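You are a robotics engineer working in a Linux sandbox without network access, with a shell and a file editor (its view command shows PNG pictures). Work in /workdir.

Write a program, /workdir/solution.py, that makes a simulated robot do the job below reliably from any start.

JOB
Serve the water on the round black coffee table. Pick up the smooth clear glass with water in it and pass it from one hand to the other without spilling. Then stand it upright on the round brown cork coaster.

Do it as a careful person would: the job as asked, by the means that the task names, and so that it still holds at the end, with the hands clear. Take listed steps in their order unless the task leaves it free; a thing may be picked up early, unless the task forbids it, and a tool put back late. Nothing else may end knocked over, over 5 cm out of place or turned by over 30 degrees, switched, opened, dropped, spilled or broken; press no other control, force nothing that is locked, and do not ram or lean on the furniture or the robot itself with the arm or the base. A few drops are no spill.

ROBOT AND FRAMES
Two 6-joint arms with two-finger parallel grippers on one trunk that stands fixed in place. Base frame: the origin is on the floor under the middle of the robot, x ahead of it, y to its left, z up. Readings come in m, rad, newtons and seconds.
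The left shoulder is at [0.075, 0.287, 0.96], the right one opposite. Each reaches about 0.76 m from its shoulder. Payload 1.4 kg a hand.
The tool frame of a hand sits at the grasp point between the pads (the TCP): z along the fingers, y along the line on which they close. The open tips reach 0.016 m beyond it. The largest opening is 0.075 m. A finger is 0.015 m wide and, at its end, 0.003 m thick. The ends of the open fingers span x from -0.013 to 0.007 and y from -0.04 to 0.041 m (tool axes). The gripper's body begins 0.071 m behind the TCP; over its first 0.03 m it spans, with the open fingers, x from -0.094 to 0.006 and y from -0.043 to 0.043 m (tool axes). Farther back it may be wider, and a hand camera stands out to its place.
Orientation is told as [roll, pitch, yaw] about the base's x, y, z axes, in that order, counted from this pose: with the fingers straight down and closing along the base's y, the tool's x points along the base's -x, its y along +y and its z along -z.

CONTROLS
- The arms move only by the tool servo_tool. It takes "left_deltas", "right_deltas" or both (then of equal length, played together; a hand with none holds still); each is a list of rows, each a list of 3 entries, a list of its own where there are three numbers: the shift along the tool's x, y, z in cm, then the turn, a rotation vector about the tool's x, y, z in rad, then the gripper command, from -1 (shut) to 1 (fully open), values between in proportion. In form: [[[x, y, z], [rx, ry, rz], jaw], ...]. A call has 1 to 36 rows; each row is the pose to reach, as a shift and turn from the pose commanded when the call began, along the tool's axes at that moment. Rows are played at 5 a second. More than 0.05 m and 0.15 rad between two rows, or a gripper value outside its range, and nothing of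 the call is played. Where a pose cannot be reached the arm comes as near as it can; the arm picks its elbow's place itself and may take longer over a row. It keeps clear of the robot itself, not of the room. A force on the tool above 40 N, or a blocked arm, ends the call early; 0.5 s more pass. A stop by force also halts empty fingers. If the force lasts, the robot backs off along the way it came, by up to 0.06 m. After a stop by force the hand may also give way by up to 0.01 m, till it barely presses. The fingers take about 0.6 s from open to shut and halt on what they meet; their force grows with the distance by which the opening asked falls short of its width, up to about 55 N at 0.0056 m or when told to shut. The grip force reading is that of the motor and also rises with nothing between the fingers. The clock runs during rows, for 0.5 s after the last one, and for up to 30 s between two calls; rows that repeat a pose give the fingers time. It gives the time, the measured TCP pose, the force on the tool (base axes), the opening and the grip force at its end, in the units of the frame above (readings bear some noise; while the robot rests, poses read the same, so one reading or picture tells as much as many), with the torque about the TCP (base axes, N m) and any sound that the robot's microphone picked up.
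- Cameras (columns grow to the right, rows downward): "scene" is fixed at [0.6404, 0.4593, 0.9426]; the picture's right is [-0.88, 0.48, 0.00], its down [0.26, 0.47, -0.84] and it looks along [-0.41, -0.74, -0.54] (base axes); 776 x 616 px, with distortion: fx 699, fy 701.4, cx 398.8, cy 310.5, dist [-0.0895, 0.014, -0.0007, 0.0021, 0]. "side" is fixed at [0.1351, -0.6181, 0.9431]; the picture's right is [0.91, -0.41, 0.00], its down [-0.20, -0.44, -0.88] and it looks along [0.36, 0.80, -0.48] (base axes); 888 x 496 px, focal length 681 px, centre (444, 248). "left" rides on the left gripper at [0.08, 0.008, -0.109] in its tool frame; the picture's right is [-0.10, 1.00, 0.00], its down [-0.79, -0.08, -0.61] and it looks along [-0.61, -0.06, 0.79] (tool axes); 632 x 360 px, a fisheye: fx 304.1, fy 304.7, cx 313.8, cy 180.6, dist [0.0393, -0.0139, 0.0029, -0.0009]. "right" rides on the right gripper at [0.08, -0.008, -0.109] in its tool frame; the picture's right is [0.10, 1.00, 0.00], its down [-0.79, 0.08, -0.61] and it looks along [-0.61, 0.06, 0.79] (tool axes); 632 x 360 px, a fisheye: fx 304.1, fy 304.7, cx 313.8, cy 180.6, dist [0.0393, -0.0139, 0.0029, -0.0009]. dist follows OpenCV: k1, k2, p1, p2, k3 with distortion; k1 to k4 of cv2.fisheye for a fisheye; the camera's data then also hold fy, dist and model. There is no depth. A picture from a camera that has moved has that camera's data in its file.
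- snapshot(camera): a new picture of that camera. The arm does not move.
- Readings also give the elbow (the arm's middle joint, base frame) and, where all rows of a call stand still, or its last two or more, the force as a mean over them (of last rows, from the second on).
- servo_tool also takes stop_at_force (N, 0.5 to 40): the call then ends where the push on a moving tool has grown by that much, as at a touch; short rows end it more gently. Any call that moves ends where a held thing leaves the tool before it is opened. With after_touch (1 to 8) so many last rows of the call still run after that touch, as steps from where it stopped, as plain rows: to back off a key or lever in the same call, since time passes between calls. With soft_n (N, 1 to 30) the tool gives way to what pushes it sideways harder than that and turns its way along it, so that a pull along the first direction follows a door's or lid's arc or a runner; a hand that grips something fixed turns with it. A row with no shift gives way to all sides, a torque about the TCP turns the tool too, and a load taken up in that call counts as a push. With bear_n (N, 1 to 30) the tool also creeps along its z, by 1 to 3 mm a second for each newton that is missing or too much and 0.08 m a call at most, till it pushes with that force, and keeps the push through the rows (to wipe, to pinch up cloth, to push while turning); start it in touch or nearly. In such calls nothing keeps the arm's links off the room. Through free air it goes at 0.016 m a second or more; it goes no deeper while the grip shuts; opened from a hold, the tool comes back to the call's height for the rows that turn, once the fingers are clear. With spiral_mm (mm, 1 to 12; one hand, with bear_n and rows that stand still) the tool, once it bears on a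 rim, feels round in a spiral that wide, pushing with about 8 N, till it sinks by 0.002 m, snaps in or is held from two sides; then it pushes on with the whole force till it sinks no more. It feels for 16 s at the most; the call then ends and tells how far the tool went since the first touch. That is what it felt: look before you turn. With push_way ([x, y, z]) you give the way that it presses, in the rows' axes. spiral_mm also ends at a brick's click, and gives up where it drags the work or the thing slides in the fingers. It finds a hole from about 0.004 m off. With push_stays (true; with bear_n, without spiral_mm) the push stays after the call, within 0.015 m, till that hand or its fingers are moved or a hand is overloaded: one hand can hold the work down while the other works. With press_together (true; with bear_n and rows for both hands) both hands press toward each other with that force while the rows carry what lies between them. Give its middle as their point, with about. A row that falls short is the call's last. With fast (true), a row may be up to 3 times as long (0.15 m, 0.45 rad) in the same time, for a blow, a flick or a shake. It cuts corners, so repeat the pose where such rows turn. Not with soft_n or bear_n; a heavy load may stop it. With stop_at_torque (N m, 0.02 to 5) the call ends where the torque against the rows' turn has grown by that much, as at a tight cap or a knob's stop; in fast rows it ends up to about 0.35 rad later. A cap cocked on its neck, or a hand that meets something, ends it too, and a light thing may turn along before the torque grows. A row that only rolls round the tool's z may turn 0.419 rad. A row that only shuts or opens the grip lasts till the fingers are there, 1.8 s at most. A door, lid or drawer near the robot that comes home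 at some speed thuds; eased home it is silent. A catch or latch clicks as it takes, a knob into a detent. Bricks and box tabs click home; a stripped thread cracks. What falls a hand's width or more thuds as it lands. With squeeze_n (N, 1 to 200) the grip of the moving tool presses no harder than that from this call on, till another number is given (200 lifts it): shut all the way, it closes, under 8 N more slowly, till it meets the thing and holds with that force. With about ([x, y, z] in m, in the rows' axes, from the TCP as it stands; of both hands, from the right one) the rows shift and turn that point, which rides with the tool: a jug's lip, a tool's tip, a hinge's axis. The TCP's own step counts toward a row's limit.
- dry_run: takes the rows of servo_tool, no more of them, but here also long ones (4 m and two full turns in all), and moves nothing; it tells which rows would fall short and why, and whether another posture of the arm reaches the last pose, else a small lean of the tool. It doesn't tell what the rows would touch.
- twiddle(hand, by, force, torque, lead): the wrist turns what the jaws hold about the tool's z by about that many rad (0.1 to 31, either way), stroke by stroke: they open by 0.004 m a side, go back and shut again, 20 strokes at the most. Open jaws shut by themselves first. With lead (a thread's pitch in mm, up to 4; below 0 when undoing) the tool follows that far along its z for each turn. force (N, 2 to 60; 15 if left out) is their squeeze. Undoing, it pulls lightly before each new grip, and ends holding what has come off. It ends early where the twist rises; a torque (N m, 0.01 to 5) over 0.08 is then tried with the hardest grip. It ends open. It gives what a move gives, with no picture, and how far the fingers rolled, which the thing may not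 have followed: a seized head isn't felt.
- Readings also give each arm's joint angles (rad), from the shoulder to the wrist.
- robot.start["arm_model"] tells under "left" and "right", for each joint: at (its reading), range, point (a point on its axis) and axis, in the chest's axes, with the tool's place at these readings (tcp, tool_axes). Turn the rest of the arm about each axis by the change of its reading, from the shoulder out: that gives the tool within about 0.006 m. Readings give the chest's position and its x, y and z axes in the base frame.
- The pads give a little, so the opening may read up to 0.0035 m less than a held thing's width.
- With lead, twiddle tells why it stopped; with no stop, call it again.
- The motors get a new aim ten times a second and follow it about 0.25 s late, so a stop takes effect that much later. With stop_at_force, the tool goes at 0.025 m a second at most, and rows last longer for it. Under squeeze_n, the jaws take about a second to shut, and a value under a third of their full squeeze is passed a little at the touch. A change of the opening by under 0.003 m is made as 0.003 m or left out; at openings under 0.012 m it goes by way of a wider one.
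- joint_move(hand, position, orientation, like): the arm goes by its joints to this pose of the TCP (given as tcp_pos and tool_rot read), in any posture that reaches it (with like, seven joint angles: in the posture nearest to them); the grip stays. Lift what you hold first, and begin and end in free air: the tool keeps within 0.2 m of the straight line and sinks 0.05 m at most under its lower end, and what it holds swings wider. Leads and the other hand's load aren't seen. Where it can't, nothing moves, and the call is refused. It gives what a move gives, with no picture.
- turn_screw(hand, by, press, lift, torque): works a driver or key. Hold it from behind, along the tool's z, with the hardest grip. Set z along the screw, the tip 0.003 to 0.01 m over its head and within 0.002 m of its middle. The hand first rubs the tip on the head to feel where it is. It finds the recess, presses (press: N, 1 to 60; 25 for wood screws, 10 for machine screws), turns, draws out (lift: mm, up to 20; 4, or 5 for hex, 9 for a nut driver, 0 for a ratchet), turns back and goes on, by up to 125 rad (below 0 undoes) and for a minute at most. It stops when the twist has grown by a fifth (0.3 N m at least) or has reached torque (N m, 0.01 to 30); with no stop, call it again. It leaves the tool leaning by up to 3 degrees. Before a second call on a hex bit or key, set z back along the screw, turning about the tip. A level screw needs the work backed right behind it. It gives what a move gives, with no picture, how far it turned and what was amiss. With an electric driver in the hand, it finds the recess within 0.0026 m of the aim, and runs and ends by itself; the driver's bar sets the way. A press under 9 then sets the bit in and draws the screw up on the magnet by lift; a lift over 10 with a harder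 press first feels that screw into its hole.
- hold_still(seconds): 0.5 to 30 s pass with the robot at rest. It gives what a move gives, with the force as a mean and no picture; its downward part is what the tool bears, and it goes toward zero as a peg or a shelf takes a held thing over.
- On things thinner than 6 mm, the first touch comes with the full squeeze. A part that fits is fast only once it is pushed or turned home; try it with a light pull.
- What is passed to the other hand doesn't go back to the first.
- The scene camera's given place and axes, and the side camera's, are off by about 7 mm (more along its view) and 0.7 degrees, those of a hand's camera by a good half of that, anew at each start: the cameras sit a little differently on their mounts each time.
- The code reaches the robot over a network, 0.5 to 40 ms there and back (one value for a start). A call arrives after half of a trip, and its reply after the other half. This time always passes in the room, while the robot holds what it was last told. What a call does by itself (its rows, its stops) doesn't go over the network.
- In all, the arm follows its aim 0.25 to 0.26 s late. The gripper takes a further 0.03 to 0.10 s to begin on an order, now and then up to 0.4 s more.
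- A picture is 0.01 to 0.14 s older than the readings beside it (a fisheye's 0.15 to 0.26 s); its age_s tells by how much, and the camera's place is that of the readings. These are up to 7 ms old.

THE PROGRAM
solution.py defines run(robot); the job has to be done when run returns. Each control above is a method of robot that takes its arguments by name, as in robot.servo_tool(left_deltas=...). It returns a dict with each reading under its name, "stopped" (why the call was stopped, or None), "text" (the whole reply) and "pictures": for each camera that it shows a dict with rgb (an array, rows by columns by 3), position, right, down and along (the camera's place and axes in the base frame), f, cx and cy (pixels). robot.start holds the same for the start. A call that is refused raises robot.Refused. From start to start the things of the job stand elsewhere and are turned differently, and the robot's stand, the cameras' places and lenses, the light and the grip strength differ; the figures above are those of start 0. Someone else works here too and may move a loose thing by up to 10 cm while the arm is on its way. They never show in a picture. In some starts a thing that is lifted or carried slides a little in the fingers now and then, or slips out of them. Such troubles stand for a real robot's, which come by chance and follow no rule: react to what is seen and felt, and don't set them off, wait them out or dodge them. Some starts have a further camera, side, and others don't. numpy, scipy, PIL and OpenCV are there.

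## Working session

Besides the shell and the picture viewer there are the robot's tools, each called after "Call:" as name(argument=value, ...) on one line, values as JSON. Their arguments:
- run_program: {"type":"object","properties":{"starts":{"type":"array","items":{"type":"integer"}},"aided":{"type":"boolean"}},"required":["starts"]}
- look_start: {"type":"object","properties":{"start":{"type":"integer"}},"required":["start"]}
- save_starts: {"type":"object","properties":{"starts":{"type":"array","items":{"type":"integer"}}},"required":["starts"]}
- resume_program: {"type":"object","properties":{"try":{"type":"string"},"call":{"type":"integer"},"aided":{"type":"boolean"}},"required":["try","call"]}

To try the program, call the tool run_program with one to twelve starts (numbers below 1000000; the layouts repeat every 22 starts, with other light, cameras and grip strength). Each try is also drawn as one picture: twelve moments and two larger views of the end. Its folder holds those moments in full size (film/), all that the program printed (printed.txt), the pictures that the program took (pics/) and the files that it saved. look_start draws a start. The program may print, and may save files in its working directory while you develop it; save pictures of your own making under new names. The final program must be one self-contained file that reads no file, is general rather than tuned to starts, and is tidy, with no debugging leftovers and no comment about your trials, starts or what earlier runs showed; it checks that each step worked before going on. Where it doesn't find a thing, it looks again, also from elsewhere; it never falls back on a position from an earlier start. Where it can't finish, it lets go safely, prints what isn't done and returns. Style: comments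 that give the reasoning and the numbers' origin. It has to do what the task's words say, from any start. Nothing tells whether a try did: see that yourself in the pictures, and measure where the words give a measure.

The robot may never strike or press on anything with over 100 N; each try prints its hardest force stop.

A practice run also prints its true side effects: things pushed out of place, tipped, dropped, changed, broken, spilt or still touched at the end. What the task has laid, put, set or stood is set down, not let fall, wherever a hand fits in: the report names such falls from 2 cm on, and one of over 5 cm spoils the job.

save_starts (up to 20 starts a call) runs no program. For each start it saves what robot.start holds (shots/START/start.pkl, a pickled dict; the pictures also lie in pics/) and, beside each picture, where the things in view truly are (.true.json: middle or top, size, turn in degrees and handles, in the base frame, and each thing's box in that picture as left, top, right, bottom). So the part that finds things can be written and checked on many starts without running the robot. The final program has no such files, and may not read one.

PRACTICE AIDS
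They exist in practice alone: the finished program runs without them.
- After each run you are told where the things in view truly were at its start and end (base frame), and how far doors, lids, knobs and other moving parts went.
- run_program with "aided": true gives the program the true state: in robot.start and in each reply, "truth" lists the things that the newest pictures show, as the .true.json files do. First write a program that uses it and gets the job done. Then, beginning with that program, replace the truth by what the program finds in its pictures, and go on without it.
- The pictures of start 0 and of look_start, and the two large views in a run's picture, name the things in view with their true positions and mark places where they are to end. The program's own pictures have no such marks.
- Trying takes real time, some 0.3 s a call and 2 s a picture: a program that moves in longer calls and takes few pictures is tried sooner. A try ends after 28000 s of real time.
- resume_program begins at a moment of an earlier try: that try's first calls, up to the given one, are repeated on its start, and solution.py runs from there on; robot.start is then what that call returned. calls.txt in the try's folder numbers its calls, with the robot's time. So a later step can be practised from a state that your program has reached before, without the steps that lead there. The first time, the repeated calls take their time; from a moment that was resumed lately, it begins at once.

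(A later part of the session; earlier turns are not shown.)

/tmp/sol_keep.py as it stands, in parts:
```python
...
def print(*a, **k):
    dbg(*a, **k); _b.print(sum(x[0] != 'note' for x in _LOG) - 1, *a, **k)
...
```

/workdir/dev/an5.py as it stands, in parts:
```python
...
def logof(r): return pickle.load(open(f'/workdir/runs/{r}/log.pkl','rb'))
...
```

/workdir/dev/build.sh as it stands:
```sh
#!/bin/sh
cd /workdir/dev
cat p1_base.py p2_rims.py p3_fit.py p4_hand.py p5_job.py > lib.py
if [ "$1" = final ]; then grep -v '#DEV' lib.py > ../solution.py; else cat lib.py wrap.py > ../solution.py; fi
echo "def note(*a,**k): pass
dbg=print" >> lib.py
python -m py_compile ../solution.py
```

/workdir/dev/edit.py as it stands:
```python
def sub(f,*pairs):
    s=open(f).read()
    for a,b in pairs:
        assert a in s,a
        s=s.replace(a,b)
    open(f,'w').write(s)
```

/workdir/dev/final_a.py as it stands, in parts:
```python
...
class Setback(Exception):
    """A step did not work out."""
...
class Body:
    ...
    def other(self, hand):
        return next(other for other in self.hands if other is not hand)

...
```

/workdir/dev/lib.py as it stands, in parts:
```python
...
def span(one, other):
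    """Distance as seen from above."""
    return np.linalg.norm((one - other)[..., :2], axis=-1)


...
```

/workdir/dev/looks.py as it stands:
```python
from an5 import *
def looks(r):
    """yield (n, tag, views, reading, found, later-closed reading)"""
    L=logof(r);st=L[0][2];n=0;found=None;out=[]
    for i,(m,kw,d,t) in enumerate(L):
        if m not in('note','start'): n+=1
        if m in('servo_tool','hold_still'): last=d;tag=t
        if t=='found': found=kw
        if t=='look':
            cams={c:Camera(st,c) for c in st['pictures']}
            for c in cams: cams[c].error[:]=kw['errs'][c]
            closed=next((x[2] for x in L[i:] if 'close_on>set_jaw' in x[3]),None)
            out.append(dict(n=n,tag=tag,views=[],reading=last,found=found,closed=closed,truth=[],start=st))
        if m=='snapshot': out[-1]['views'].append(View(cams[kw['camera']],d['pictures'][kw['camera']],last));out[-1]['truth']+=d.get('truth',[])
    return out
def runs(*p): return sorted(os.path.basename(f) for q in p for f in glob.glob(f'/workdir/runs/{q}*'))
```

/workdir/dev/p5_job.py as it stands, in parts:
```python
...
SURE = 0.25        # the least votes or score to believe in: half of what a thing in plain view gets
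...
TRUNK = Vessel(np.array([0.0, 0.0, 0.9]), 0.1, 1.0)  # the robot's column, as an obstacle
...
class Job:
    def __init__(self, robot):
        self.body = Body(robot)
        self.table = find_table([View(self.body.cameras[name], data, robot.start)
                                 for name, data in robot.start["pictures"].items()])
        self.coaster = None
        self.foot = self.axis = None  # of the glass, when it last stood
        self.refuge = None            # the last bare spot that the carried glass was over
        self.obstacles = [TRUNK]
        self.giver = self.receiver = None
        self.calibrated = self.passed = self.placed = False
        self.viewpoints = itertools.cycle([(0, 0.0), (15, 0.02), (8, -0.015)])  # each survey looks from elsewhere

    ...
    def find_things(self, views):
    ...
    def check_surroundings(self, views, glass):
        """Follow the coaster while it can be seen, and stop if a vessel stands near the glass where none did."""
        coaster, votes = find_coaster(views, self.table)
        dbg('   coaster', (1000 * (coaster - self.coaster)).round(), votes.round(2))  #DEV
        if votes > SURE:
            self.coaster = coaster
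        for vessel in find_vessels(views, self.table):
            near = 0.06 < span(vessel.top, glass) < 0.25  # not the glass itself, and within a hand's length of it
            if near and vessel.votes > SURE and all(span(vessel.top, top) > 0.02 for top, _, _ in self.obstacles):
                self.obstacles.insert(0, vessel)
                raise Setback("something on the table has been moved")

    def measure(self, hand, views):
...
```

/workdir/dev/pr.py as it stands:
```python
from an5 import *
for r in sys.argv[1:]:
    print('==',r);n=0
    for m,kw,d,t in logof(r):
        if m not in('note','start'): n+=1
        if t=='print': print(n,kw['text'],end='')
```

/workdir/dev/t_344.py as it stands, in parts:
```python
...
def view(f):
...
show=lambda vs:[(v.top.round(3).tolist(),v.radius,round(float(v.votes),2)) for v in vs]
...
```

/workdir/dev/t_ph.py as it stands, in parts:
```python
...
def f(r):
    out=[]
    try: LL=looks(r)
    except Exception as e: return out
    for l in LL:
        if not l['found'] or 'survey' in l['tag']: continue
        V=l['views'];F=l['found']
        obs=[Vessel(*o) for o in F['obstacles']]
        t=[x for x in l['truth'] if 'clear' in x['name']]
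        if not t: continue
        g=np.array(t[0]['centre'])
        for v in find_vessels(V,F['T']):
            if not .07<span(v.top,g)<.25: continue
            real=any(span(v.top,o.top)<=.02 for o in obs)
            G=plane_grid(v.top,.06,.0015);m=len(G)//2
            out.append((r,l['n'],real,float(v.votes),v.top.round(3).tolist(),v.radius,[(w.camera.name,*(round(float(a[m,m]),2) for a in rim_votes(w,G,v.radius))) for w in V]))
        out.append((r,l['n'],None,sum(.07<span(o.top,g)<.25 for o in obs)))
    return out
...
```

```bash
cd /workdir/dev; cat > t_ph2.py <<'E'
from looks import *
from multiprocessing import Pool
def f(r):
    try: L=logof(r)
    except Exception: return None
    T={}
    for m,kw,d,t in L:
        for x in d.get('truth',[]):
            if ('glass' in x['name'] or 'cup' in x['name']) and 'clear' not in x['name']: T[tuple(np.round(x['centre'],2))]=np.array(x['centre'])
    F=[kw for m,kw,d,t in L if t=='found']
    ph=[(np.round(o[0],3).tolist(),o[1],round(float(o[2]),2)) for o in F[-1]['obstacles'] if o[1]<.09 and all(span(o[0],c)>.03 for c in T.values())]
    return r,len(F),[len(k['obstacles'])-1 for k in F],ph
with Pool(2) as p:
    for x in p.map(f,runs('026','027','028')): print(x)
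E
python t_ph2.py
```

```text
('026_start0', 2, [4, 4], [])
('026_start10', 2, [4, 4], [])
('026_start13', 2, [4, 4], [])
('026_start16', 2, [4, 4], [])
('026_start18', 2, [4, 4], [])
('026_start269', 3, [4, 4, 4], [])
('026_start3', 2, [3, 4], [])
('026_start301', 2, [4, 4], [])
('026_start4', 2, [4, 4], [])
('026_start5', 4, [4, 4, 4, 4], [])
('026_start6', 2, [4, 4], [])
('026_start7', 2, [4, 4], [])
('027_start10', 2, [4, 4], [])
('027_start102', 2, [4, 4], [])
('027_start108', 4, [3, 4, 4, 4], [])
('027_start203', 20, [4, 4, 4, 4, 4, 4, 4, 4, 4, 4, 4, 4, 4, 4, 4, 4, 4, 4, 4, 4], [])
('027_start223', 3, [4, 4, 4], [])
('027_start229', 6, [4, 4, 4, 4, 4, 4], [])
('027_start258', 3, [4, 4, 4], [])
('027_start269', 2, [4, 4], [])
('027_start3', 2, [3, 4], [])
('027_start301', 2, [4, 4], [])
('027_start302', 2, [4, 4], [])
('027_start5', 2, [4, 4], [])
('028_start14', 3, [4, 4, 4], [])
('028_start2', 3, [4, 4, 4], [])
('028_start209', 3, [4, 4, 4], [])
('028_start210', 2, [4, 4], [])
('028_start217', 4, [4, 4, 4, 4], [])
('028_start218', 3, [3, 4, 4], [])
('028_start221', 3, [4, 4, 4], [])
('028_start3', 3, [3, 4, 4], [])
('028_start4', 3, [4, 4, 4], [])
('028_start5', 4, [4, 4, 4, 4], [])
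('028_start6', 3, [4, 4, 4], [])
('028_start8', 2, [4, 4], [])
```

```bash
cd /workdir/dev; cat ../runs/027_start203/printed.txt; python pr.py 027_start203 | grep -v 'coaster\|^\[\|standing' | cut -c1-150 | head -120
```

```text
45 Setback: stopped in row 7 (right hand): the held thing left the tool; the commanded pose is now the measured one.
92 Setback: stopped in row 7 (right hand): the held thing left the tool; the commanded pose is now the measured one.
112 Setback: the right hand cannot get at the glass.
130 Setback: the right hand cannot get at the glass.
148 Setback: the right hand cannot get at the glass.
166 Setback: the right hand cannot get at the glass.
184 Setback: the right hand cannot get at the glass.
202 Setback: the right hand cannot get at the glass.
220 Setback: the right hand cannot get at the glass.
238 Setback: the right hand cannot get at the glass.
256 Setback: the right hand cannot get at the glass.
274 Setback: the right hand cannot get at the glass.
292 Setback: the right hand cannot get at the glass.
310 Setback: the right hand cannot get at the glass.
328 Setback: the right hand cannot get at the glass.
346 Setback: the right hand cannot get at the glass.
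364 Setback: the right hand cannot get at the glass.
382 Setback: the right hand cannot get at the glass.
400 Setback: the right hand cannot get at the glass.
531 Not done: the glass has not been seen standing upright on the coaster after a pass.
531 cpu 181
== 027_start203
18 [(0.0315, [0.568, 0.034, 0.503], 0.53), (0.0347, [0.518, -0.158, 0.543], 0.47), (0.0315, [0.695, -0.111, 0.503], 0.43), (0.0445, [0.607, -0.231, 0.
18 pass 0.02 [0.458 0.033 0.465] 70.0 25.0
18 pick right 50.0 0.14 70.0
38 sideways 1.2
45 Setback: stopped in row 7 (right hand): the held thing left the tool; the commanded pose is now the measured one.
65 [(0.0315, [0.568, 0.034, 0.503], 0.42), (0.0347, [0.529, -0.155, 0.543], 0.39), (0.0445, [0.607, -0.231, 0.547], 0.29), (0.0315, [0.697, -0.113, 0.
65 pass 0.02 [0.458 0.033 0.465] 70.0 25.0
65 pick right 50.0 -0.08 70.0
85 sideways 0.2
92 Setback: stopped in row 7 (right hand): the held thing left the tool; the commanded pose is now the measured one.
112 [(0.0315, [0.568, 0.034, 0.503], 0.45), (0.0347, [0.535, -0.147, 0.543], 0.34), (0.0315, [0.697, -0.113, 0.503], 0.31), (0.0445, [0.605, -0.231, 0
112 fetch [ 0.50016159 -0.11134058  0.425     ]
112 pick right 80.0 -0.11 42.0
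112 Setback: the right hand cannot get at the glass.
130 [(0.0315, [0.566, 0.036, 0.503], 0.47), (0.0347, [0.535, -0.144, 0.543], 0.34), (0.0315, [0.695, -0.113, 0.503], 0.3), (0.0445, [0.605, -0.233, 0.
130 fetch [ 0.49989607 -0.11068207  0.425     ]
130 pick right 80.0 -0.1 42.0
130 Setback: the right hand cannot get at the glass.
148 [(0.0315, [0.568, 0.034, 0.503], 0.43), (0.0347, [0.536, -0.147, 0.543], 0.4), (0.0315, [0.697, -0.113, 0.503], 0.32), (0.0445, [0.607, -0.233, 0.
148 fetch [ 0.50074462 -0.11133624  0.425     ]
148 pick right 80.0 -0.11 42.0
148 Setback: the right hand cannot get at the glass.
166 [(0.0315, [0.566, 0.034, 0.503], 0.46), (0.0347, [0.535, -0.147, 0.543], 0.34), (0.0315, [0.697, -0.113, 0.503], 0.3), (0.0445, [0.607, -0.233, 0.
166 fetch [ 0.4999294  -0.11201075  0.425     ]
166 pick right 80.0 -0.11 42.0
166 Setback: the right hand cannot get at the glass.
184 [(0.0315, [0.566, 0.036, 0.503], 0.46), (0.0347, [0.535, -0.147, 0.543], 0.35), (0.0315, [0.697, -0.111, 0.503], 0.3), (0.0445, [0.607, -0.231, 0.
184 fetch [ 0.50042544 -0.11162273  0.425     ]
184 pick right 80.0 -0.11 42.0
184 Setback: the right hand cannot get at the glass.
202 [(0.0315, [0.568, 0.034, 0.503], 0.46), (0.0347, [0.536, -0.147, 0.543], 0.44), (0.0315, [0.697, -0.113, 0.503], 0.36), (0.0445, [0.607, -0.233, 0
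202 fetch [ 0.50043101 -0.11097986  0.425     ]
202 pick right 80.0 -0.1 42.0
202 Setback: the right hand cannot get at the glass.
220 [(0.0315, [0.568, 0.034, 0.503], 0.44), (0.0347, [0.536, -0.146, 0.543], 0.34), (0.0315, [0.697, -0.113, 0.503], 0.28), (0.0445, [0.607, -0.233, 0
220 fetch [ 0.49994403 -0.11174759  0.425     ]
220 pick right 80.0 -0.11 42.0
220 Setback: the right hand cannot get at the glass.
238 [(0.0315, [0.566, 0.036, 0.503], 0.45), (0.0347, [0.535, -0.147, 0.543], 0.39), (0.0315, [0.697, -0.113, 0.503], 0.3), (0.0445, [0.605, -0.233, 0.
238 fetch [ 0.50014382 -0.11122245  0.425     ]
238 pick right 80.0 -0.11 42.0
238 Setback: the right hand cannot get at the glass.
256 [(0.0315, [0.568, 0.034, 0.503], 0.45), (0.0347, [0.535, -0.149, 0.543], 0.42), (0.0315, [0.697, -0.114, 0.503], 0.33), (0.0445, [0.607, -0.233, 0
256 fetch [ 0.50003415 -0.11169925  0.425     ]
256 pick right 80.0 -0.11 42.0
256 Setback: the right hand cannot get at the glass.
274 [(0.0315, [0.568, 0.034, 0.503], 0.43), (0.0347, [0.535, -0.149, 0.543], 0.35), (0.0315, [0.697, -0.114, 0.503], 0.3), (0.0445, [0.605, -0.233, 0.
274 fetch [ 0.49984603 -0.11140872  0.425     ]
274 pick right 80.0 -0.11 42.0
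274 Setback: the right hand cannot get at the glass.
292 [(0.0315, [0.568, 0.036, 0.503], 0.47), (0.0347, [0.535, -0.144, 0.543], 0.38), (0.0315, [0.697, -0.111, 0.503], 0.35), (0.0445, [0.607, -0.231, 0
292 fetch [ 0.5003309  -0.11109259  0.425     ]
292 pick right 80.0 -0.11 42.0
292 Setback: the right hand cannot get at the glass.
310 [(0.0315, [0.569, 0.034, 0.503], 0.42), (0.0347, [0.536, -0.147, 0.543], 0.4), (0.0445, [0.607, -0.231, 0.547], 0.31), (0.0315, [0.698, -0.113, 0.
310 fetch [ 0.50095207 -0.11125407  0.425     ]
310 pick right 80.0 -0.11 42.0
310 Setback: the right hand cannot get at the glass.
328 [(0.0315, [0.568, 0.034, 0.503], 0.45), (0.0347, [0.535, -0.146, 0.543], 0.34), (0.0445, [0.607, -0.233, 0.547], 0.3), (0.0315, [0.697, -0.113, 0.
328 fetch [ 0.5001583  -0.11161805  0.425     ]
328 pick right 80.0 -0.11 42.0
328 Setback: the right hand cannot get at the glass.
346 [(0.0315, [0.568, 0.036, 0.503], 0.46), (0.0347, [0.535, -0.144, 0.543], 0.37), (0.0445, [0.605, -0.231, 0.547], 0.3), (0.0315, [0.695, -0.111, 0.
346 fetch [ 0.49980457 -0.11118252  0.425     ]
346 pick right 80.0 -0.11 42.0
346 Setback: the right hand cannot get at the glass.
364 [(0.0315, [0.568, 0.034, 0.503], 0.43), (0.0347, [0.536, -0.147, 0.543], 0.39), (0.0315, [0.697, -0.113, 0.503], 0.33), (0.0445, [0.608, -0.233, 0
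364 fetch [ 0.50069517 -0.11146059  0.425     ]
364 pick right 80.0 -0.11 42.0
364 Setback: the right hand cannot get at the glass.
382 [(0.0315, [0.568, 0.034, 0.503], 0.45), (0.0347, [0.536, -0.146, 0.543], 0.36), (0.0445, [0.607, -0.233, 0.547], 0.31), (0.0315, [0.695, -0.114, 0
382 fetch [ 0.49986789 -0.11149196  0.425     ]
382 pick right 80.0 -0.11 42.0
382 Setback: the right hand cannot get at the glass.
400 [(0.0315, [0.566, 0.036, 0.503], 0.46), (0.0347, [0.535, -0.144, 0.543], 0.36), (0.0315, [0.697, -0.111, 0.503], 0.32), (0.0445, [0.607, -0.231, 0
400 fetch [ 0.50002279 -0.11103566  0.425     ]
400 pick right 80.0 -0.11 42.0
400 Setback: the right hand cannot get at the glass.
418 [(0.0315, [0.568, 0.034, 0.503], 0.43), (0.0347, [0.536, -0.149, 0.543], 0.41), (0.0315, [0.697, -0.113, 0.503], 0.33), (0.0445, [0.607, -0.236, 0
418 pass 0.02 [0.458 0.033 0.465] 70.0 25.0
418 pick right 50.0 -0.08 70.0
438 sideways 1.7
452 watch right [-0.2 -0.3 -6.2] [ 0.3 -1.3 -0. ] 0.41 gap 36
452 pass 0.02 [0.458 0.033 0.465] 70.0 25.0
458 watch right [-2.3 -3.4 -5.3] [-0.6 -0.4  0. ] 0.43 gap 41
464 watch right [-2.5 -2.5 -2.3] [-0.2 -0.5  0. ] 0.37 gap 47
470 watch right [-8.8 -5.2 -6.9] [ 0.6 -0.1 -0. ] 0.38 gap 40
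481 watch right [-5.5 -1.3 -2.1] [ 1.  -1.3 -0. ] 0.3 gap 40
489 watch left [ 1.7  0.2 -2.3] [ 5.5 -0.7 -0. ] 0.52 gap 39
502 watch left [ 1.4  0.3 -2.1] [ 5.6 -0.9 -0. ] 0.7 gap 38
508 watch left [ 1.2  0.5 -2. ] [ 5.8 -0.5 -0. ] 0.68 gap 25
514 watch left [ 1.   0.6 -1.9] [ 5.7 -0.7 -0. ] 0.67 gap 27
520 watch left [ 1.3  0.5 -2.1] [ 5.8 -0.7 -0. ] 0.69 gap 25
527 sunk [ 2.6 -1.9  3. ]
```

```bash
cd /workdir/dev && python - <<'E'
from edit import sub
sub('p5_job.py',
("""        self.obstacles = [TRUNK]
""", """        self.obstacles = [TRUNK]
        self.suspects = []            # vessels that showed up between surveys, and have raised their alarm
"""),
("""            if near and vessel.votes > SURE and all(span(vessel.top, top) > 0.02 for top, _, _ in self.obstacles):
                self.obstacles.insert(0, vessel)
                raise Setback("something on the table has been moved")
""", """            known = any(span(vessel.top, other.top) < 0.02 for other in self.obstacles + self.suspects)
            if near and vessel.votes > SURE and not known:
                # A single look can take any round edge for a rim, so only the next survey makes it an obstacle.
                self.suspects.append(vessel)
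                raise Setback("something on the table seems to have been moved")
"""))
E
./build.sh final && grep -n 'dbg\|note(\|#DEV\|pickle\|open(' ../solution.py; awk 'length>120' ../solution.py; diff final_a.py ../solution.py; cp ../solution.py final_b.py; cat t_moved.py | head -40
cat > t_344b.py <<'E'
from t_344 import *
class R: start=st
job=Job(R); job.table=T; job.find_things(views)
V=[view(f) for f in '083_scene 084_right 085_left 086_side'.split()]
for i in range(2):
    try: job.check_surroundings(V,np.array([.5,0,.465])); print('quiet')
    except Setback as s: print(s)
job.find_things(views); print(show(job.obstacles), show(job.suspects))
E
python t_344b.py
```

```text
849a850
>         self.suspects = []            # vessels that showed up between surveys, and have raised their alarm
937,939c938,942
<             if near and vessel.votes > SURE and all(span(vessel.top, top) > 0.02 for top, _, _ in self.obstacles):
<                 self.obstacles.insert(0, vessel)
<                 raise Setback("something on the table has been moved")
---
>             known = any(span(vessel.top, other.top) < 0.02 for other in self.obstacles + self.suspects)
>             if near and vessel.votes > SURE and not known:
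>                 # A single look can take any round edge for a rim, so only the next survey makes it an obstacle.
>                 self.suspects.append(vessel)
>                 raise Setback("something on the table seems to have been moved")
from t_plan import *
from multiprocessing import Pool
def parts(hand,st,foot,h,obs):
    o=[]
    for shift in (0.0,*st.way_out):
        tcp,tool=st.pose(foot,np.array([h]),shift)
        q,room=hand.linkage.inverse(tcp,tool,hand.linkage.home);wrist=hand.linkage.chain(q)[3][3]
        beam=np.hypot(np.maximum(wrist[:,0]-.1,0),np.maximum(np.abs(wrist[:,2]-.87)-.06,0))-.09
        o.append([room[0],beam[0],clearance(tcp[:,None]+HAND_BALLS[:,:3]@tool.mT,HAND_BALLS[:,3],obs)[0]])
    return np.min(o,0).round(3)
def f(s):
    rng=np.random.default_rng(s);j=job(s);T=j.table;f0=j.foot;out=[];n=0
    while n<16:
        foot=f0+(n>0)*rng.uniform(.04,.1)*level(rng.uniform(0,6.3))
        if n and(span(foot,T)>.205 or span(foot,j.coaster)<.095 or any(span(foot,t)<r+.052 for t,r in j.obstacles)): continue
        n+=1;res=[]
        for hand in (j.giver,j.receiver):
            g,h,m=j.choose(hand,SIDE_GRIPS,foot);res.append((m,ln(g),np.degrees(h),parts(hand,g,foot,h,j.obstacles)))
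        out.append((s,n,foot[:2].round(2),res))
    return out
if __name__=='__main__':
    with Pool(2) as p: O=sum(p.map(f,range(22)),[])
    for s,n,foot,res in O:
        if res[0][3][0]<0.0 or res[0][3][1]<0.01 or res[0][3][2]<0.012: print(s,n,foot,*['| m %.2f ln %.0f h %.0f %s'%r for r in res])
    print(len(O))
something on the table seems to have been moved
quiet
[([0.721, -0.005, 0.503], 0.0315, 0.47), ([0.587, 0.136, 0.503], 0.0315, 0.46), ([0.635, -0.128, 0.547], 0.0445, 0.39), ([0.721, 0.098, 0.547], 0.0445, 0.17), ([0.0, 0.0, 0.9], 0.1, 1.0)] [([0.368, -0.085, 0.547], 0.0445, 0.27)]
```

Call:
run_program(starts=[348,349,350,351,352,353,354,355,356,357,358,359])

```text
start 348: the program ran to its end; ended at 176 s after 161 calls; force stops 0; side effects: none; picture: runs/033_start348/film.png
truly, at the start (base frame, m): used clear glass middle [0.296, -0.094, 0.484], turned -57.0 degrees; coaster middle [0.392, -0.023, 0.428], turned -134.0 degrees; used paper cup middle [0.499, 0.036, 0.464], turned 10.0 degrees; used amber glass middle [0.543, -0.229, 0.486], turned 45.0 degrees; used smoked glass middle [0.634, -0.005, 0.486], turned 45.0 degrees; used paper cup middle [0.631, -0.107, 0.464], turned 165.0 degrees
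truly, at the end (base frame, m): used clear glass middle [0.395, -0.026, 0.49], turned -90.0 degrees; coaster middle [0.392, -0.023, 0.428], turned -134.0 degrees; used amber glass middle [0.543, -0.229, 0.486], turned 45.0 degrees; used paper cup middle [0.499, 0.036, 0.464], turned 10.0 degrees; used smoked glass middle [0.634, -0.005, 0.486], turned 45.0 degrees; used paper cup middle [0.631, -0.107, 0.464], turned 165.0 degrees; round coffee table middle [0.498, -0.098, 0.212], turned 45.0 degrees
Done: the glass was passed from hand to hand and stands on the coaster.

start 349: the program ran to its end; ended at 162 s after 143 calls; force stops 0; side effects: none; picture: runs/033_start349/film.png
truly, at the start (base frame, m): used clear glass middle [0.544, -0.028, 0.484], turned -14.0 degrees; coaster middle [0.568, 0.139, 0.428], turned 125.0 degrees; used paper cup middle [0.718, 0.184, 0.464], turned 10.0 degrees; used amber glass middle [0.762, -0.081, 0.486], turned 45.0 degrees
truly, at the end (base frame, m): used clear glass middle [0.56, 0.141, 0.49], turned 16.0 degrees; coaster middle [0.568, 0.139, 0.428], turned 125.0 degrees; used paper cup middle [0.718, 0.184, 0.464], turned 10.0 degrees; used amber glass middle [0.762, -0.081, 0.486], turned 45.0 degrees
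Done: the glass was passed from hand to hand and stands on the coaster.

start 350: the program ran to its end; ended at 153 s after 137 calls; force stops 0; side effects: none; picture: runs/033_start350/film.png
truly, at the start (base frame, m): used clear glass middle [0.517, -0.059, 0.484], turned -37.0 degrees; coaster middle [0.553, 0.078, 0.428], turned -74.0 degrees; used amber glass middle [0.549, -0.228, 0.486], turned 0.0 degrees; used paper cup middle [0.697, -0.204, 0.464], turned 120.0 degrees; used paper cup middle [0.706, -0.01, 0.464], turned -35.0 degrees; used smoked glass middle [0.771, -0.134, 0.486], turned 0.0 degrees
truly, at the end (base frame, m): used clear glass middle [0.551, 0.08, 0.49], turned -27.0 degrees; coaster middle [0.553, 0.078, 0.428], turned -74.0 degrees; used amber glass middle [0.549, -0.228, 0.486], turned 0.0 degrees; used paper cup middle [0.697, -0.204, 0.464], turned 120.0 degrees; used paper cup middle [0.706, -0.01, 0.464], turned -35.0 degrees; used smoked glass middle [0.771, -0.134, 0.486], turned 0.0 degrees; round coffee table middle [0.61, -0.104, 0.212], turned 0.0 degrees
Done: the glass was passed from hand to hand and stands on the coaster.

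start 351: the program ran to its end; ended at 158 s after 149 calls; force stops 0; side effects: none; picture: runs/033_start351/film.png
truly, at the start (base frame, m): used clear glass middle [0.494, -0.167, 0.484], turned -47.0 degrees; coaster middle [0.449, 0.036, 0.428], turned -4.0 degrees; used paper cup middle [0.608, 0.074, 0.464], turned 10.0 degrees; used amber glass middle [0.651, -0.191, 0.486], turned 45.0 degrees; used smoked glass middle [0.742, 0.032, 0.486], turned 45.0 degrees; used paper cup middle [0.739, -0.07, 0.464], turned 165.0 degrees
truly, at the end (base frame, m): used clear glass middle [0.453, 0.034, 0.49], turned -44.0 degrees; coaster middle [0.449, 0.036, 0.428], turned -4.0 degrees; used paper cup middle [0.608, 0.074, 0.464], turned 10.0 degrees; used amber glass middle [0.651, -0.191, 0.486], turned 45.0 degrees; used smoked glass middle [0.742, 0.032, 0.486], turned 45.0 degrees; used paper cup middle [0.739, -0.07, 0.464], turned 165.0 degrees; round coffee table middle [0.607, -0.061, 0.212], turned 45.0 degrees
Done: the glass was passed from hand to hand and stands on the coaster.

start 352: the program ran to its end; ended at 235 s after 208 calls; force stops 0; side effects: none; picture: runs/033_start352/film.png
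truly, at the start (base frame, m): used clear glass middle [0.474, -0.224, 0.484], turned -46.0 degrees; coaster middle [0.468, -0.021, 0.428], turned 9.0 degrees; used amber glass middle [0.591, -0.182, 0.486], turned 45.0 degrees; used paper cup middle [0.547, 0.083, 0.464], turned 10.0 degrees; used smoked glass middle [0.681, 0.042, 0.486], turned 45.0 degrees; used paper cup middle [0.678, -0.06, 0.464], turned 165.0 degrees; round coffee table middle [0.546, -0.051, 0.212], turned 45.0 degrees
truly, at the end (base frame, m): used clear glass middle [0.468, -0.018, 0.49], turned -51.0 degrees; coaster middle [0.469, -0.022, 0.428], turned 9.0 degrees; used paper cup middle [0.547, 0.083, 0.464], turned 10.0 degrees; used amber glass middle [0.591, -0.182, 0.486], turned 45.0 degrees; used smoked glass middle [0.681, 0.042, 0.486], turned 45.0 degrees; used paper cup middle [0.678, -0.06, 0.464], turned 165.0 degrees; round coffee table middle [0.546, -0.051, 0.212], turned 45.0 degrees
Setback: stopped in row 8 (right hand): the held thing left the tool; the commanded pose is now the measured one.
Done: the glass was passed from hand to hand and stands on the coaster.

start 353: the program ran to its end; ended at 146 s after 137 calls; force stops 0; side effects: none; picture: runs/033_start353/film.png
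truly, at the start (base frame, m): used clear glass middle [0.46, -0.015, 0.484], turned 137.0 degrees; coaster middle [0.561, 0.058, 0.428], turned -32.0 degrees; used paper cup middle [0.625, 0.162, 0.464], turned 10.0 degrees; used amber glass middle [0.669, -0.103, 0.486], turned 45.0 degrees
truly, at the end (base frame, m): used clear glass middle [0.564, 0.059, 0.49], turned 110.0 degrees; coaster middle [0.562, 0.058, 0.428], turned -32.0 degrees; used paper cup middle [0.625, 0.162, 0.464], turned 10.0 degrees; used amber glass middle [0.669, -0.103, 0.486], turned 45.0 degrees; used smoked glass middle [0.76, 0.121, 0.486], turned 45.0 degrees; used paper cup middle [0.757, 0.019, 0.464], turned 165.0 degrees
Done: the glass was passed from hand to hand and stands on the coaster.

start 354: the program ran to its end; ended at 153 s after 143 calls; force stops 0; side effects: none; picture: runs/033_start354/film.png
truly, at the start (base frame, m): used clear glass middle [0.392, -0.107, 0.484], turned 39.0 degrees; coaster middle [0.374, 0.027, 0.428], turned 39.0 degrees; used paper cup middle [0.551, 0.088, 0.464], turned 10.0 degrees; used amber glass middle [0.595, -0.177, 0.486], turned 45.0 degrees; used smoked glass middle [0.686, 0.046, 0.486], turned 45.0 degrees; used paper cup middle [0.683, -0.056, 0.464], turned 165.0 degrees; round coffee table middle [0.55, -0.047, 0.212], turned 45.0 degrees
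truly, at the end (base frame, m): used clear glass middle [0.374, 0.03, 0.49], turned 25.0 degrees; coaster middle [0.374, 0.027, 0.428], turned 39.0 degrees; used paper cup middle [0.551, 0.088, 0.464], turned 10.0 degrees; used amber glass middle [0.595, -0.177, 0.486], turned 45.0 degrees; used smoked glass middle [0.686, 0.046, 0.486], turned 45.0 degrees; used paper cup middle [0.683, -0.056, 0.464], turned 165.0 degrees; round coffee table middle [0.55, -0.047, 0.212], turned 45.0 degrees
Done: the glass was passed from hand to hand and stands on the coaster.

start 355: the program ran to its end; ended at 157 s after 143 calls; force stops 0; side effects: none; picture: runs/033_start355/film.png
truly, at the start (base frame, m): used clear glass middle [0.485, -0.126, 0.484], turned 66.0 degrees; coaster middle [0.438, 0.057, 0.428], turned 126.0 degrees; used paper cup middle [0.591, 0.124, 0.464], turned 10.0 degrees; used amber glass middle [0.635, -0.141, 0.486], turned 45.0 degrees; used smoked glass middle [0.726, 0.082, 0.486], turned 45.0 degrees; used paper cup middle [0.723, -0.019, 0.464], turned 165.0 degrees
truly, at the end (base frame, m): used clear glass middle [0.44, 0.055, 0.49], turned 64.0 degrees; coaster middle [0.439, 0.056, 0.428], turned 126.0 degrees; used paper cup middle [0.591, 0.124, 0.464], turned 10.0 degrees; used amber glass middle [0.635, -0.141, 0.486], turned 45.0 degrees; used smoked glass middle [0.726, 0.082, 0.486], turned 45.0 degrees; used paper cup middle [0.723, -0.019, 0.464], turned 165.0 degrees
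Done: the glass was passed from hand to hand and stands on the coaster.

start 356: the program ran to its end; ended at 223 s after 196 calls; force stops 0; side effects: none; picture: runs/033_start356/film.png
truly, at the start (base frame, m): used clear glass middle [0.517, -0.09, 0.484], turned 118.0 degrees; coaster middle [0.409, -0.023, 0.428], turned 130.0 degrees; used amber glass middle [0.614, -0.229, 0.486], turned 45.0 degrees; used paper cup middle [0.57, 0.036, 0.464], turned 10.0 degrees; used paper cup middle [0.702, -0.107, 0.464], turned 165.0 degrees; round coffee table middle [0.569, -0.098, 0.212], turned 45.0 degrees; used smoked glass middle [0.705, -0.005, 0.486], turned 45.0 degrees
truly, at the end (base frame, m): used clear glass middle [0.409, -0.026, 0.49], turned 119.0 degrees; coaster middle [0.41, -0.024, 0.428], turned 130.0 degrees; used paper cup middle [0.57, 0.036, 0.464], turned 10.0 degrees; used amber glass middle [0.614, -0.229, 0.486], turned 45.0 degrees; used smoked glass middle [0.705, -0.005, 0.486], turned 45.0 degrees; used paper cup middle [0.702, -0.107, 0.464], turned 165.0 degrees; round coffee table middle [0.569, -0.098, 0.212], turned 45.0 degrees
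Setback: stopped in row 8 (right hand): the held thing left the tool; the commanded pose is now the measured one.
Done: the glass was passed from hand to hand and stands on the coaster.

start 357: the program ran to its end; ended at 169 s after 155 calls; force stops 0; side effects: none; picture: runs/033_start357/film.png
truly, at the start (base frame, m): used clear glass middle [0.527, -0.155, 0.484], turned -103.0 degrees; coaster middle [0.395, -0.073, 0.428], turned 76.0 degrees; used amber glass middle [0.616, -0.227, 0.486], turned 45.0 degrees; used paper cup middle [0.572, 0.038, 0.464], turned 10.0 degrees; used paper cup middle [0.704, -0.105, 0.464], turned 165.0 degrees; used smoked glass middle [0.707, -0.003, 0.486], turned 45.0 degrees
truly, at the end (base frame, m): used clear glass middle [0.392, -0.077, 0.49], turned -115.0 degrees; coaster middle [0.396, -0.074, 0.428], turned 76.0 degrees; used paper cup middle [0.572, 0.038, 0.464], turned 10.0 degrees; used amber glass middle [0.616, -0.227, 0.486], turned 45.0 degrees; used smoked glass middle [0.707, -0.003, 0.486], turned 45.0 degrees; used paper cup middle [0.704, -0.105, 0.464], turned 165.0 degrees; round coffee table middle [0.571, -0.096, 0.212], turned 45.0 degrees
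Done: the glass was passed from hand to hand and stands on the coaster.

start 358: the program ran to its end; ended at 169 s after 161 calls; force stops 0; side effects: none; picture: runs/033_start358/film.png
truly, at the start (base frame, m): used clear glass middle [0.46, -0.198, 0.484], turned 93.0 degrees; coaster middle [0.488, -0.007, 0.428], turned 45.0 degrees; used paper cup middle [0.611, 0.033, 0.464], turned 10.0 degrees; used amber glass middle [0.655, -0.232, 0.486], turned 45.0 degrees; used smoked glass middle [0.746, -0.008, 0.486], turned 45.0 degrees; used paper cup middle [0.743, -0.11, 0.464], turned 165.0 degrees
truly, at the end (base frame, m): used clear glass middle [0.49, -0.007, 0.49], turned 95.0 degrees; coaster middle [0.488, -0.008, 0.428], turned 45.0 degrees; used paper cup middle [0.611, 0.033, 0.464], turned 10.0 degrees; used amber glass middle [0.655, -0.232, 0.486], turned 45.0 degrees; used smoked glass middle [0.746, -0.008, 0.486], turned 45.0 degrees; used paper cup middle [0.743, -0.11, 0.464], turned 165.0 degrees; round coffee table middle [0.61, -0.101, 0.212], turned 45.0 degrees
Done: the glass was passed from hand to hand and stands on the coaster.

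start 359: the program ran to its end; ended at 172 s after 161 calls; force stops 0; side effects: none; picture: runs/033_start359/film.png
truly, at the start (base frame, m): used clear glass middle [0.563, -0.15, 0.484], turned 148.0 degrees; coaster middle [0.492, 0.038, 0.428], turned -123.0 degrees; used paper cup middle [0.661, 0.124, 0.464], turned 10.0 degrees; used amber glass middle [0.705, -0.141, 0.486], turned 45.0 degrees
truly, at the end (base frame, m): used clear glass middle [0.496, 0.038, 0.49], turned 173.0 degrees; coaster middle [0.492, 0.038, 0.428], turned -123.0 degrees; used paper cup middle [0.661, 0.124, 0.464], turned 10.0 degrees; used amber glass middle [0.705, -0.141, 0.486], turned 45.0 degrees; used smoked glass middle [0.796, 0.083, 0.486], turned 45.0 degrees
Done: the glass was passed from hand to hand and stands on the coaster.
```

Call:
run_program(starts=[360,361,362,363,364,365,366,367,368,369,370,371])

```text
start 360: the program ran to its end; ended at 162 s after 149 calls; force stops 0; side effects: none; picture: runs/034_start360/film.png
truly, at the start (base frame, m): used clear glass middle [0.442, -0.12, 0.484], turned -21.0 degrees; coaster middle [0.504, 0.052, 0.428], turned -45.0 degrees; used amber glass middle [0.613, -0.119, 0.486], turned 45.0 degrees; used paper cup middle [0.569, 0.146, 0.464], turned 10.0 degrees; used smoked glass middle [0.704, 0.104, 0.486], turned 45.0 degrees; used paper cup middle [0.701, 0.003, 0.464], turned 165.0 degrees
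truly, at the end (base frame, m): used clear glass middle [0.503, 0.054, 0.49], turned -56.0 degrees; coaster middle [0.505, 0.051, 0.428], turned -45.0 degrees; used paper cup middle [0.569, 0.146, 0.464], turned 10.0 degrees; used amber glass middle [0.613, -0.119, 0.486], turned 45.0 degrees; used smoked glass middle [0.704, 0.104, 0.486], turned 45.0 degrees; used paper cup middle [0.701, 0.003, 0.464], turned 165.0 degrees; round coffee table middle [0.569, 0.011, 0.212], turned 45.0 degrees
Done: the glass was passed from hand to hand and stands on the coaster.

start 361: the program ran to its end; ended at 148 s after 137 calls; force stops 0; side effects: none; picture: runs/034_start361/film.png
truly, at the start (base frame, m): used clear glass middle [0.469, -0.092, 0.484], turned -37.0 degrees; coaster middle [0.526, 0.026, 0.428], turned 45.0 degrees; used paper cup middle [0.649, 0.066, 0.464], turned 10.0 degrees; used amber glass middle [0.692, -0.199, 0.486], turned 45.0 degrees
truly, at the end (base frame, m): used clear glass middle [0.533, 0.027, 0.49], turned -32.0 degrees; coaster middle [0.526, 0.025, 0.428], turned 45.0 degrees; used paper cup middle [0.649, 0.066, 0.464], turned 10.0 degrees; used amber glass middle [0.692, -0.199, 0.486], turned 45.0 degrees; used smoked glass middle [0.783, 0.025, 0.486], turned 45.0 degrees; used paper cup middle [0.78, -0.077, 0.464], turned 165.0 degrees
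Done: the glass was passed from hand to hand and stands on the coaster.

start 362: the program ran to its end; ended at 162 s after 149 calls; force stops 0; side effects: none; picture: runs/034_start362/film.png
truly, at the start (base frame, m): used clear glass middle [0.376, -0.01, 0.484], turned 155.0 degrees; coaster middle [0.47, 0.085, 0.428], turned 48.0 degrees; used amber glass middle [0.587, -0.093, 0.486], turned 45.0 degrees; used paper cup middle [0.543, 0.172, 0.464], turned 10.0 degrees; used paper cup middle [0.675, 0.029, 0.464], turned 165.0 degrees; used smoked glass middle [0.678, 0.13, 0.486], turned 45.0 degrees; round coffee table middle [0.542, 0.037, 0.212], turned 45.0 degrees
truly, at the end (base frame, m): used clear glass middle [0.468, 0.088, 0.49], turned 94.0 degrees; coaster middle [0.47, 0.085, 0.428], turned 48.0 degrees; used paper cup middle [0.543, 0.172, 0.464], turned 10.0 degrees; used amber glass middle [0.587, -0.093, 0.486], turned 45.0 degrees; used smoked glass middle [0.678, 0.13, 0.486], turned 45.0 degrees; used paper cup middle [0.675, 0.029, 0.464], turned 165.0 degrees; round coffee table middle [0.542, 0.037, 0.212], turned 45.0 degrees
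Done: the glass was passed from hand to hand and stands on the coaster.

start 363: the program ran to its end; ended at 154 s after 143 calls; force stops 0; side effects: none; picture: runs/034_start363/film.png
truly, at the start (base frame, m): used clear glass middle [0.496, -0.032, 0.484], turned -134.0 degrees; coaster middle [0.434, 0.073, 0.428], turned 133.0 degrees; used amber glass middle [0.65, -0.122, 0.486], turned 45.0 degrees; used paper cup middle [0.606, 0.143, 0.464], turned 10.0 degrees
truly, at the end (base frame, m): used clear glass middle [0.436, 0.073, 0.49], turned -130.0 degrees; coaster middle [0.435, 0.073, 0.428], turned 133.0 degrees; used paper cup middle [0.606, 0.143, 0.464], turned 10.0 degrees; used amber glass middle [0.65, -0.122, 0.486], turned 45.0 degrees; used smoked glass middle [0.741, 0.101, 0.486], turned 45.0 degrees; used paper cup middle [0.738, 0.0, 0.464], turned 165.0 degrees
Done: the glass was passed from hand to hand and stands on the coaster.

start 364: the program ran to its end; ended at 162 s after 149 calls; force stops 0; side effects: none; picture: runs/034_start364/film.png
truly, at the start (base frame, m): used clear glass middle [0.57, -0.058, 0.484], turned -89.0 degrees; coaster middle [0.463, 0.039, 0.428], turned 9.0 degrees; used paper cup middle [0.506, 0.156, 0.464], turned 55.0 degrees; used smoked glass middle [0.631, 0.222, 0.486], turned 90.0 degrees; used paper cup middle [0.701, 0.148, 0.464], turned -150.0 degrees; used amber glass middle [0.725, 0.0, 0.486], turned 90.0 degrees
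truly, at the end (base frame, m): used clear glass middle [0.461, 0.038, 0.49], turned -93.0 degrees; coaster middle [0.463, 0.039, 0.428], turned 9.0 degrees; used paper cup middle [0.506, 0.156, 0.464], turned 55.0 degrees; used smoked glass middle [0.631, 0.222, 0.486], turned 90.0 degrees; used paper cup middle [0.701, 0.148, 0.464], turned -150.0 degrees; used amber glass middle [0.725, 0.0, 0.486], turned 90.0 degrees; round coffee table middle [0.601, 0.06, 0.212], turned 90.0 degrees
Done: the glass was passed from hand to hand and stands on the coaster.

start 365: the program ran to its end; ended at 153 s after 143 calls; force stops 0; side effects: none; picture: runs/034_start365/film.png
truly, at the start (base frame, m): used clear glass middle [0.397, 0.12, 0.484], turned 40.0 degrees; coaster middle [0.367, 0.244, 0.428], turned -142.0 degrees; used paper cup middle [0.492, 0.294, 0.464], turned 10.0 degrees; used smoked glass middle [0.627, 0.252, 0.486], turned 45.0 degrees; used paper cup middle [0.624, 0.15, 0.464], turned 165.0 degrees
truly, at the end (base frame, m): used clear glass middle [0.37, 0.244, 0.49], turned 34.0 degrees; coaster middle [0.367, 0.244, 0.428], turned -142.0 degrees; used paper cup middle [0.492, 0.294, 0.464], turned 10.0 degrees; used amber glass middle [0.536, 0.028, 0.486], turned 45.0 degrees; used smoked glass middle [0.627, 0.252, 0.486], turned 45.0 degrees; used paper cup middle [0.624, 0.15, 0.464], turned 165.0 degrees; round coffee table middle [0.491, 0.159, 0.212], turned 45.0 degrees
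Done: the glass was passed from hand to hand and stands on the coaster.

start 366: the program ran to its end; ended at 150 s after 137 calls; force stops 0; side effects: none; picture: runs/034_start366/film.png
truly, at the start (base frame, m): used clear glass middle [0.576, -0.004, 0.484], turned -90.0 degrees; coaster middle [0.42, 0.051, 0.428], turned 48.0 degrees; used amber glass middle [0.639, -0.133, 0.486], turned 45.0 degrees; used paper cup middle [0.596, 0.132, 0.464], turned 10.0 degrees; used paper cup middle [0.727, -0.011, 0.464], turned 165.0 degrees; used smoked glass middle [0.73, 0.091, 0.486], turned 45.0 degrees
truly, at the end (base frame, m): used clear glass middle [0.422, 0.05, 0.49], turned -57.0 degrees; coaster middle [0.421, 0.05, 0.428], turned 48.0 degrees; used paper cup middle [0.596, 0.132, 0.464], turned 10.0 degrees; used amber glass middle [0.639, -0.133, 0.486], turned 45.0 degrees; used smoked glass middle [0.73, 0.091, 0.486], turned 45.0 degrees; used paper cup middle [0.727, -0.011, 0.464], turned 165.0 degrees
Done: the glass was passed from hand to hand and stands on the coaster.

start 367: the program ran to its end; ended at 318 s after 286 calls; force stops 0; side effects: none; picture: runs/034_start367/film.png
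truly, at the start (base frame, m): used clear glass middle [0.494, -0.226, 0.484], turned 84.0 degrees; coaster middle [0.419, 0.035, 0.428], turned -41.0 degrees; used paper cup middle [0.579, 0.066, 0.464], turned 10.0 degrees; used amber glass middle [0.622, -0.199, 0.486], turned 45.0 degrees; used smoked glass middle [0.713, 0.024, 0.486], turned 45.0 degrees
truly, at the end (base frame, m): used clear glass middle [0.415, 0.034, 0.49], turned 72.0 degrees; coaster middle [0.42, 0.034, 0.428], turned -40.0 degrees; used paper cup middle [0.579, 0.066, 0.464], turned 10.0 degrees; used amber glass middle [0.622, -0.199, 0.486], turned 45.0 degrees; used smoked glass middle [0.713, 0.024, 0.486], turned 45.0 degrees; used paper cup middle [0.71, -0.077, 0.464], turned 165.0 degrees; round coffee table middle [0.578, -0.069, 0.212], turned 45.0 degrees
Setback: the glass has slid in the right hand.
Setback: the glass has slid in the right hand.
Done: the glass was passed from hand to hand and stands on the coaster.

start 368: the program ran to its end; ended at 167 s after 161 calls; force stops 0; side effects: none; picture: runs/034_start368/film.png
truly, at the start (base frame, m): used clear glass middle [0.615, -0.091, 0.484], turned 130.0 degrees; coaster middle [0.503, 0.069, 0.428], turned -142.0 degrees; used paper cup middle [0.684, 0.15, 0.464], turned 10.0 degrees; used amber glass middle [0.728, -0.115, 0.486], turned 45.0 degrees
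truly, at the end (base frame, m): used clear glass middle [0.502, 0.07, 0.49], turned 162.0 degrees; coaster middle [0.504, 0.069, 0.428], turned -142.0 degrees; used paper cup middle [0.684, 0.15, 0.464], turned 10.0 degrees; used amber glass middle [0.728, -0.115, 0.486], turned 45.0 degrees; used smoked glass middle [0.819, 0.108, 0.486], turned 45.0 degrees
Done: the glass was passed from hand to hand and stands on the coaster.

start 369: the program ran to its end; ended at 153 s after 143 calls; force stops 0; side effects: none; picture: runs/034_start369/film.png
truly, at the start (base frame, m): used clear glass middle [0.375, -0.036, 0.484], turned -155.0 degrees; coaster middle [0.503, 0.034, 0.428], turned -38.0 degrees; used amber glass middle [0.595, -0.101, 0.486], turned 45.0 degrees; used paper cup middle [0.551, 0.164, 0.464], turned 10.0 degrees; used smoked glass middle [0.686, 0.123, 0.486], turned 45.0 degrees; used paper cup middle [0.683, 0.021, 0.464], turned 165.0 degrees
truly, at the end (base frame, m): used clear glass middle [0.505, 0.036, 0.49], turned -176.0 degrees; coaster middle [0.504, 0.034, 0.428], turned -38.0 degrees; used paper cup middle [0.551, 0.164, 0.464], turned 10.0 degrees; used amber glass middle [0.595, -0.101, 0.486], turned 45.0 degrees; used smoked glass middle [0.686, 0.123, 0.486], turned 45.0 degrees; used paper cup middle [0.683, 0.021, 0.464], turned 165.0 degrees; round coffee table middle [0.55, 0.03, 0.212], turned 45.0 degrees
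Done: the glass was passed from hand to hand and stands on the coaster.

start 370: the program ran to its end; ended at 178 s after 161 calls; force stops 0; side effects: none; picture: runs/034_start370/film.png
truly, at the start (base frame, m): used clear glass middle [0.296, -0.094, 0.484], turned -57.0 degrees; coaster middle [0.392, -0.023, 0.428], turned -134.0 degrees; used amber glass middle [0.543, -0.229, 0.486], turned 45.0 degrees; used paper cup middle [0.499, 0.036, 0.464], turned 10.0 degrees; used paper cup middle [0.631, -0.107, 0.464], turned 165.0 degrees; used smoked glass middle [0.634, -0.005, 0.486], turned 45.0 degrees
truly, at the end (base frame, m): used clear glass middle [0.392, -0.025, 0.49], turned -94.0 degrees; coaster middle [0.392, -0.023, 0.428], turned -134.0 degrees; used paper cup middle [0.499, 0.036, 0.464], turned 10.0 degrees; used amber glass middle [0.543, -0.229, 0.486], turned 45.0 degrees; used smoked glass middle [0.634, -0.005, 0.486], turned 45.0 degrees; used paper cup middle [0.631, -0.107, 0.464], turned 165.0 degrees; round coffee table middle [0.498, -0.098, 0.212], turned 45.0 degrees
Done: the glass was passed from hand to hand and stands on the coaster.

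start 371: the program ran to its end; ended at 160 s after 143 calls; force stops 0; side effects: none; picture: runs/034_start371/film.png
truly, at the start (base frame, m): used clear glass middle [0.544, -0.028, 0.484], turned -14.0 degrees; coaster middle [0.568, 0.139, 0.428], turned 125.0 degrees; used paper cup middle [0.718, 0.184, 0.464], turned 10.0 degrees
truly, at the end (base frame, m): used clear glass middle [0.562, 0.141, 0.49], turned 16.0 degrees; coaster middle [0.569, 0.139, 0.428], turned 125.0 degrees; used paper cup middle [0.718, 0.184, 0.464], turned 10.0 degrees; used amber glass middle [0.762, -0.081, 0.486], turned 45.0 degrees
Done: the glass was passed from hand to hand and stands on the coaster.
```

```bash
cd /workdir; cmp solution.py runs/034_start371/solution.py && cmp solution.py runs/033_start348/solution.py && echo same
python - <<'E'
import cv2, numpy as np, glob, os, re
tiles=[]
for r in sorted(glob.glob('runs/03[34]_start*')):
    calls=[l.split()[3] for l in open(r+'/calls.txt')]
    pics=sorted(f for f in glob.glob(r+'/pics/*.png') if not os.path.basename(f).startswith('000'))
    looks=[];k=0;servos=0
    for c in calls:
        if c=='servo_tool': servos+=1
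        elif c=='hold_still': looks.append([servos,[]]);servos=0
        else: looks[-1][1].append(pics[k]);k+=1
    # the look with both hands on the glass follows three servo calls; the next follows the giver's release
    i=max(i for i,l in enumerate(looks[:-1]) if l[0]==3 and looks[i+1][0]==8)
    pair=[cv2.resize(cv2.imread(next(p for p in looks[j][1] if 'right' in p)),(240,137),interpolation=cv2.INTER_AREA) for j in (i,i+1)]
    t=np.hstack(pair)[::-1,::-1].copy();cv2.putText(t,r[-3:],(4,16),0,.55,(0,255,255),2)
    tiles.append(cv2.copyMakeBorder(t,2,2,4,4,0))
cv2.imwrite('/tmp/passes.png',np.vstack([np.hstack(tiles[i:i+3]) for i in range(0,24,3)]))
E
```

```text
same
```

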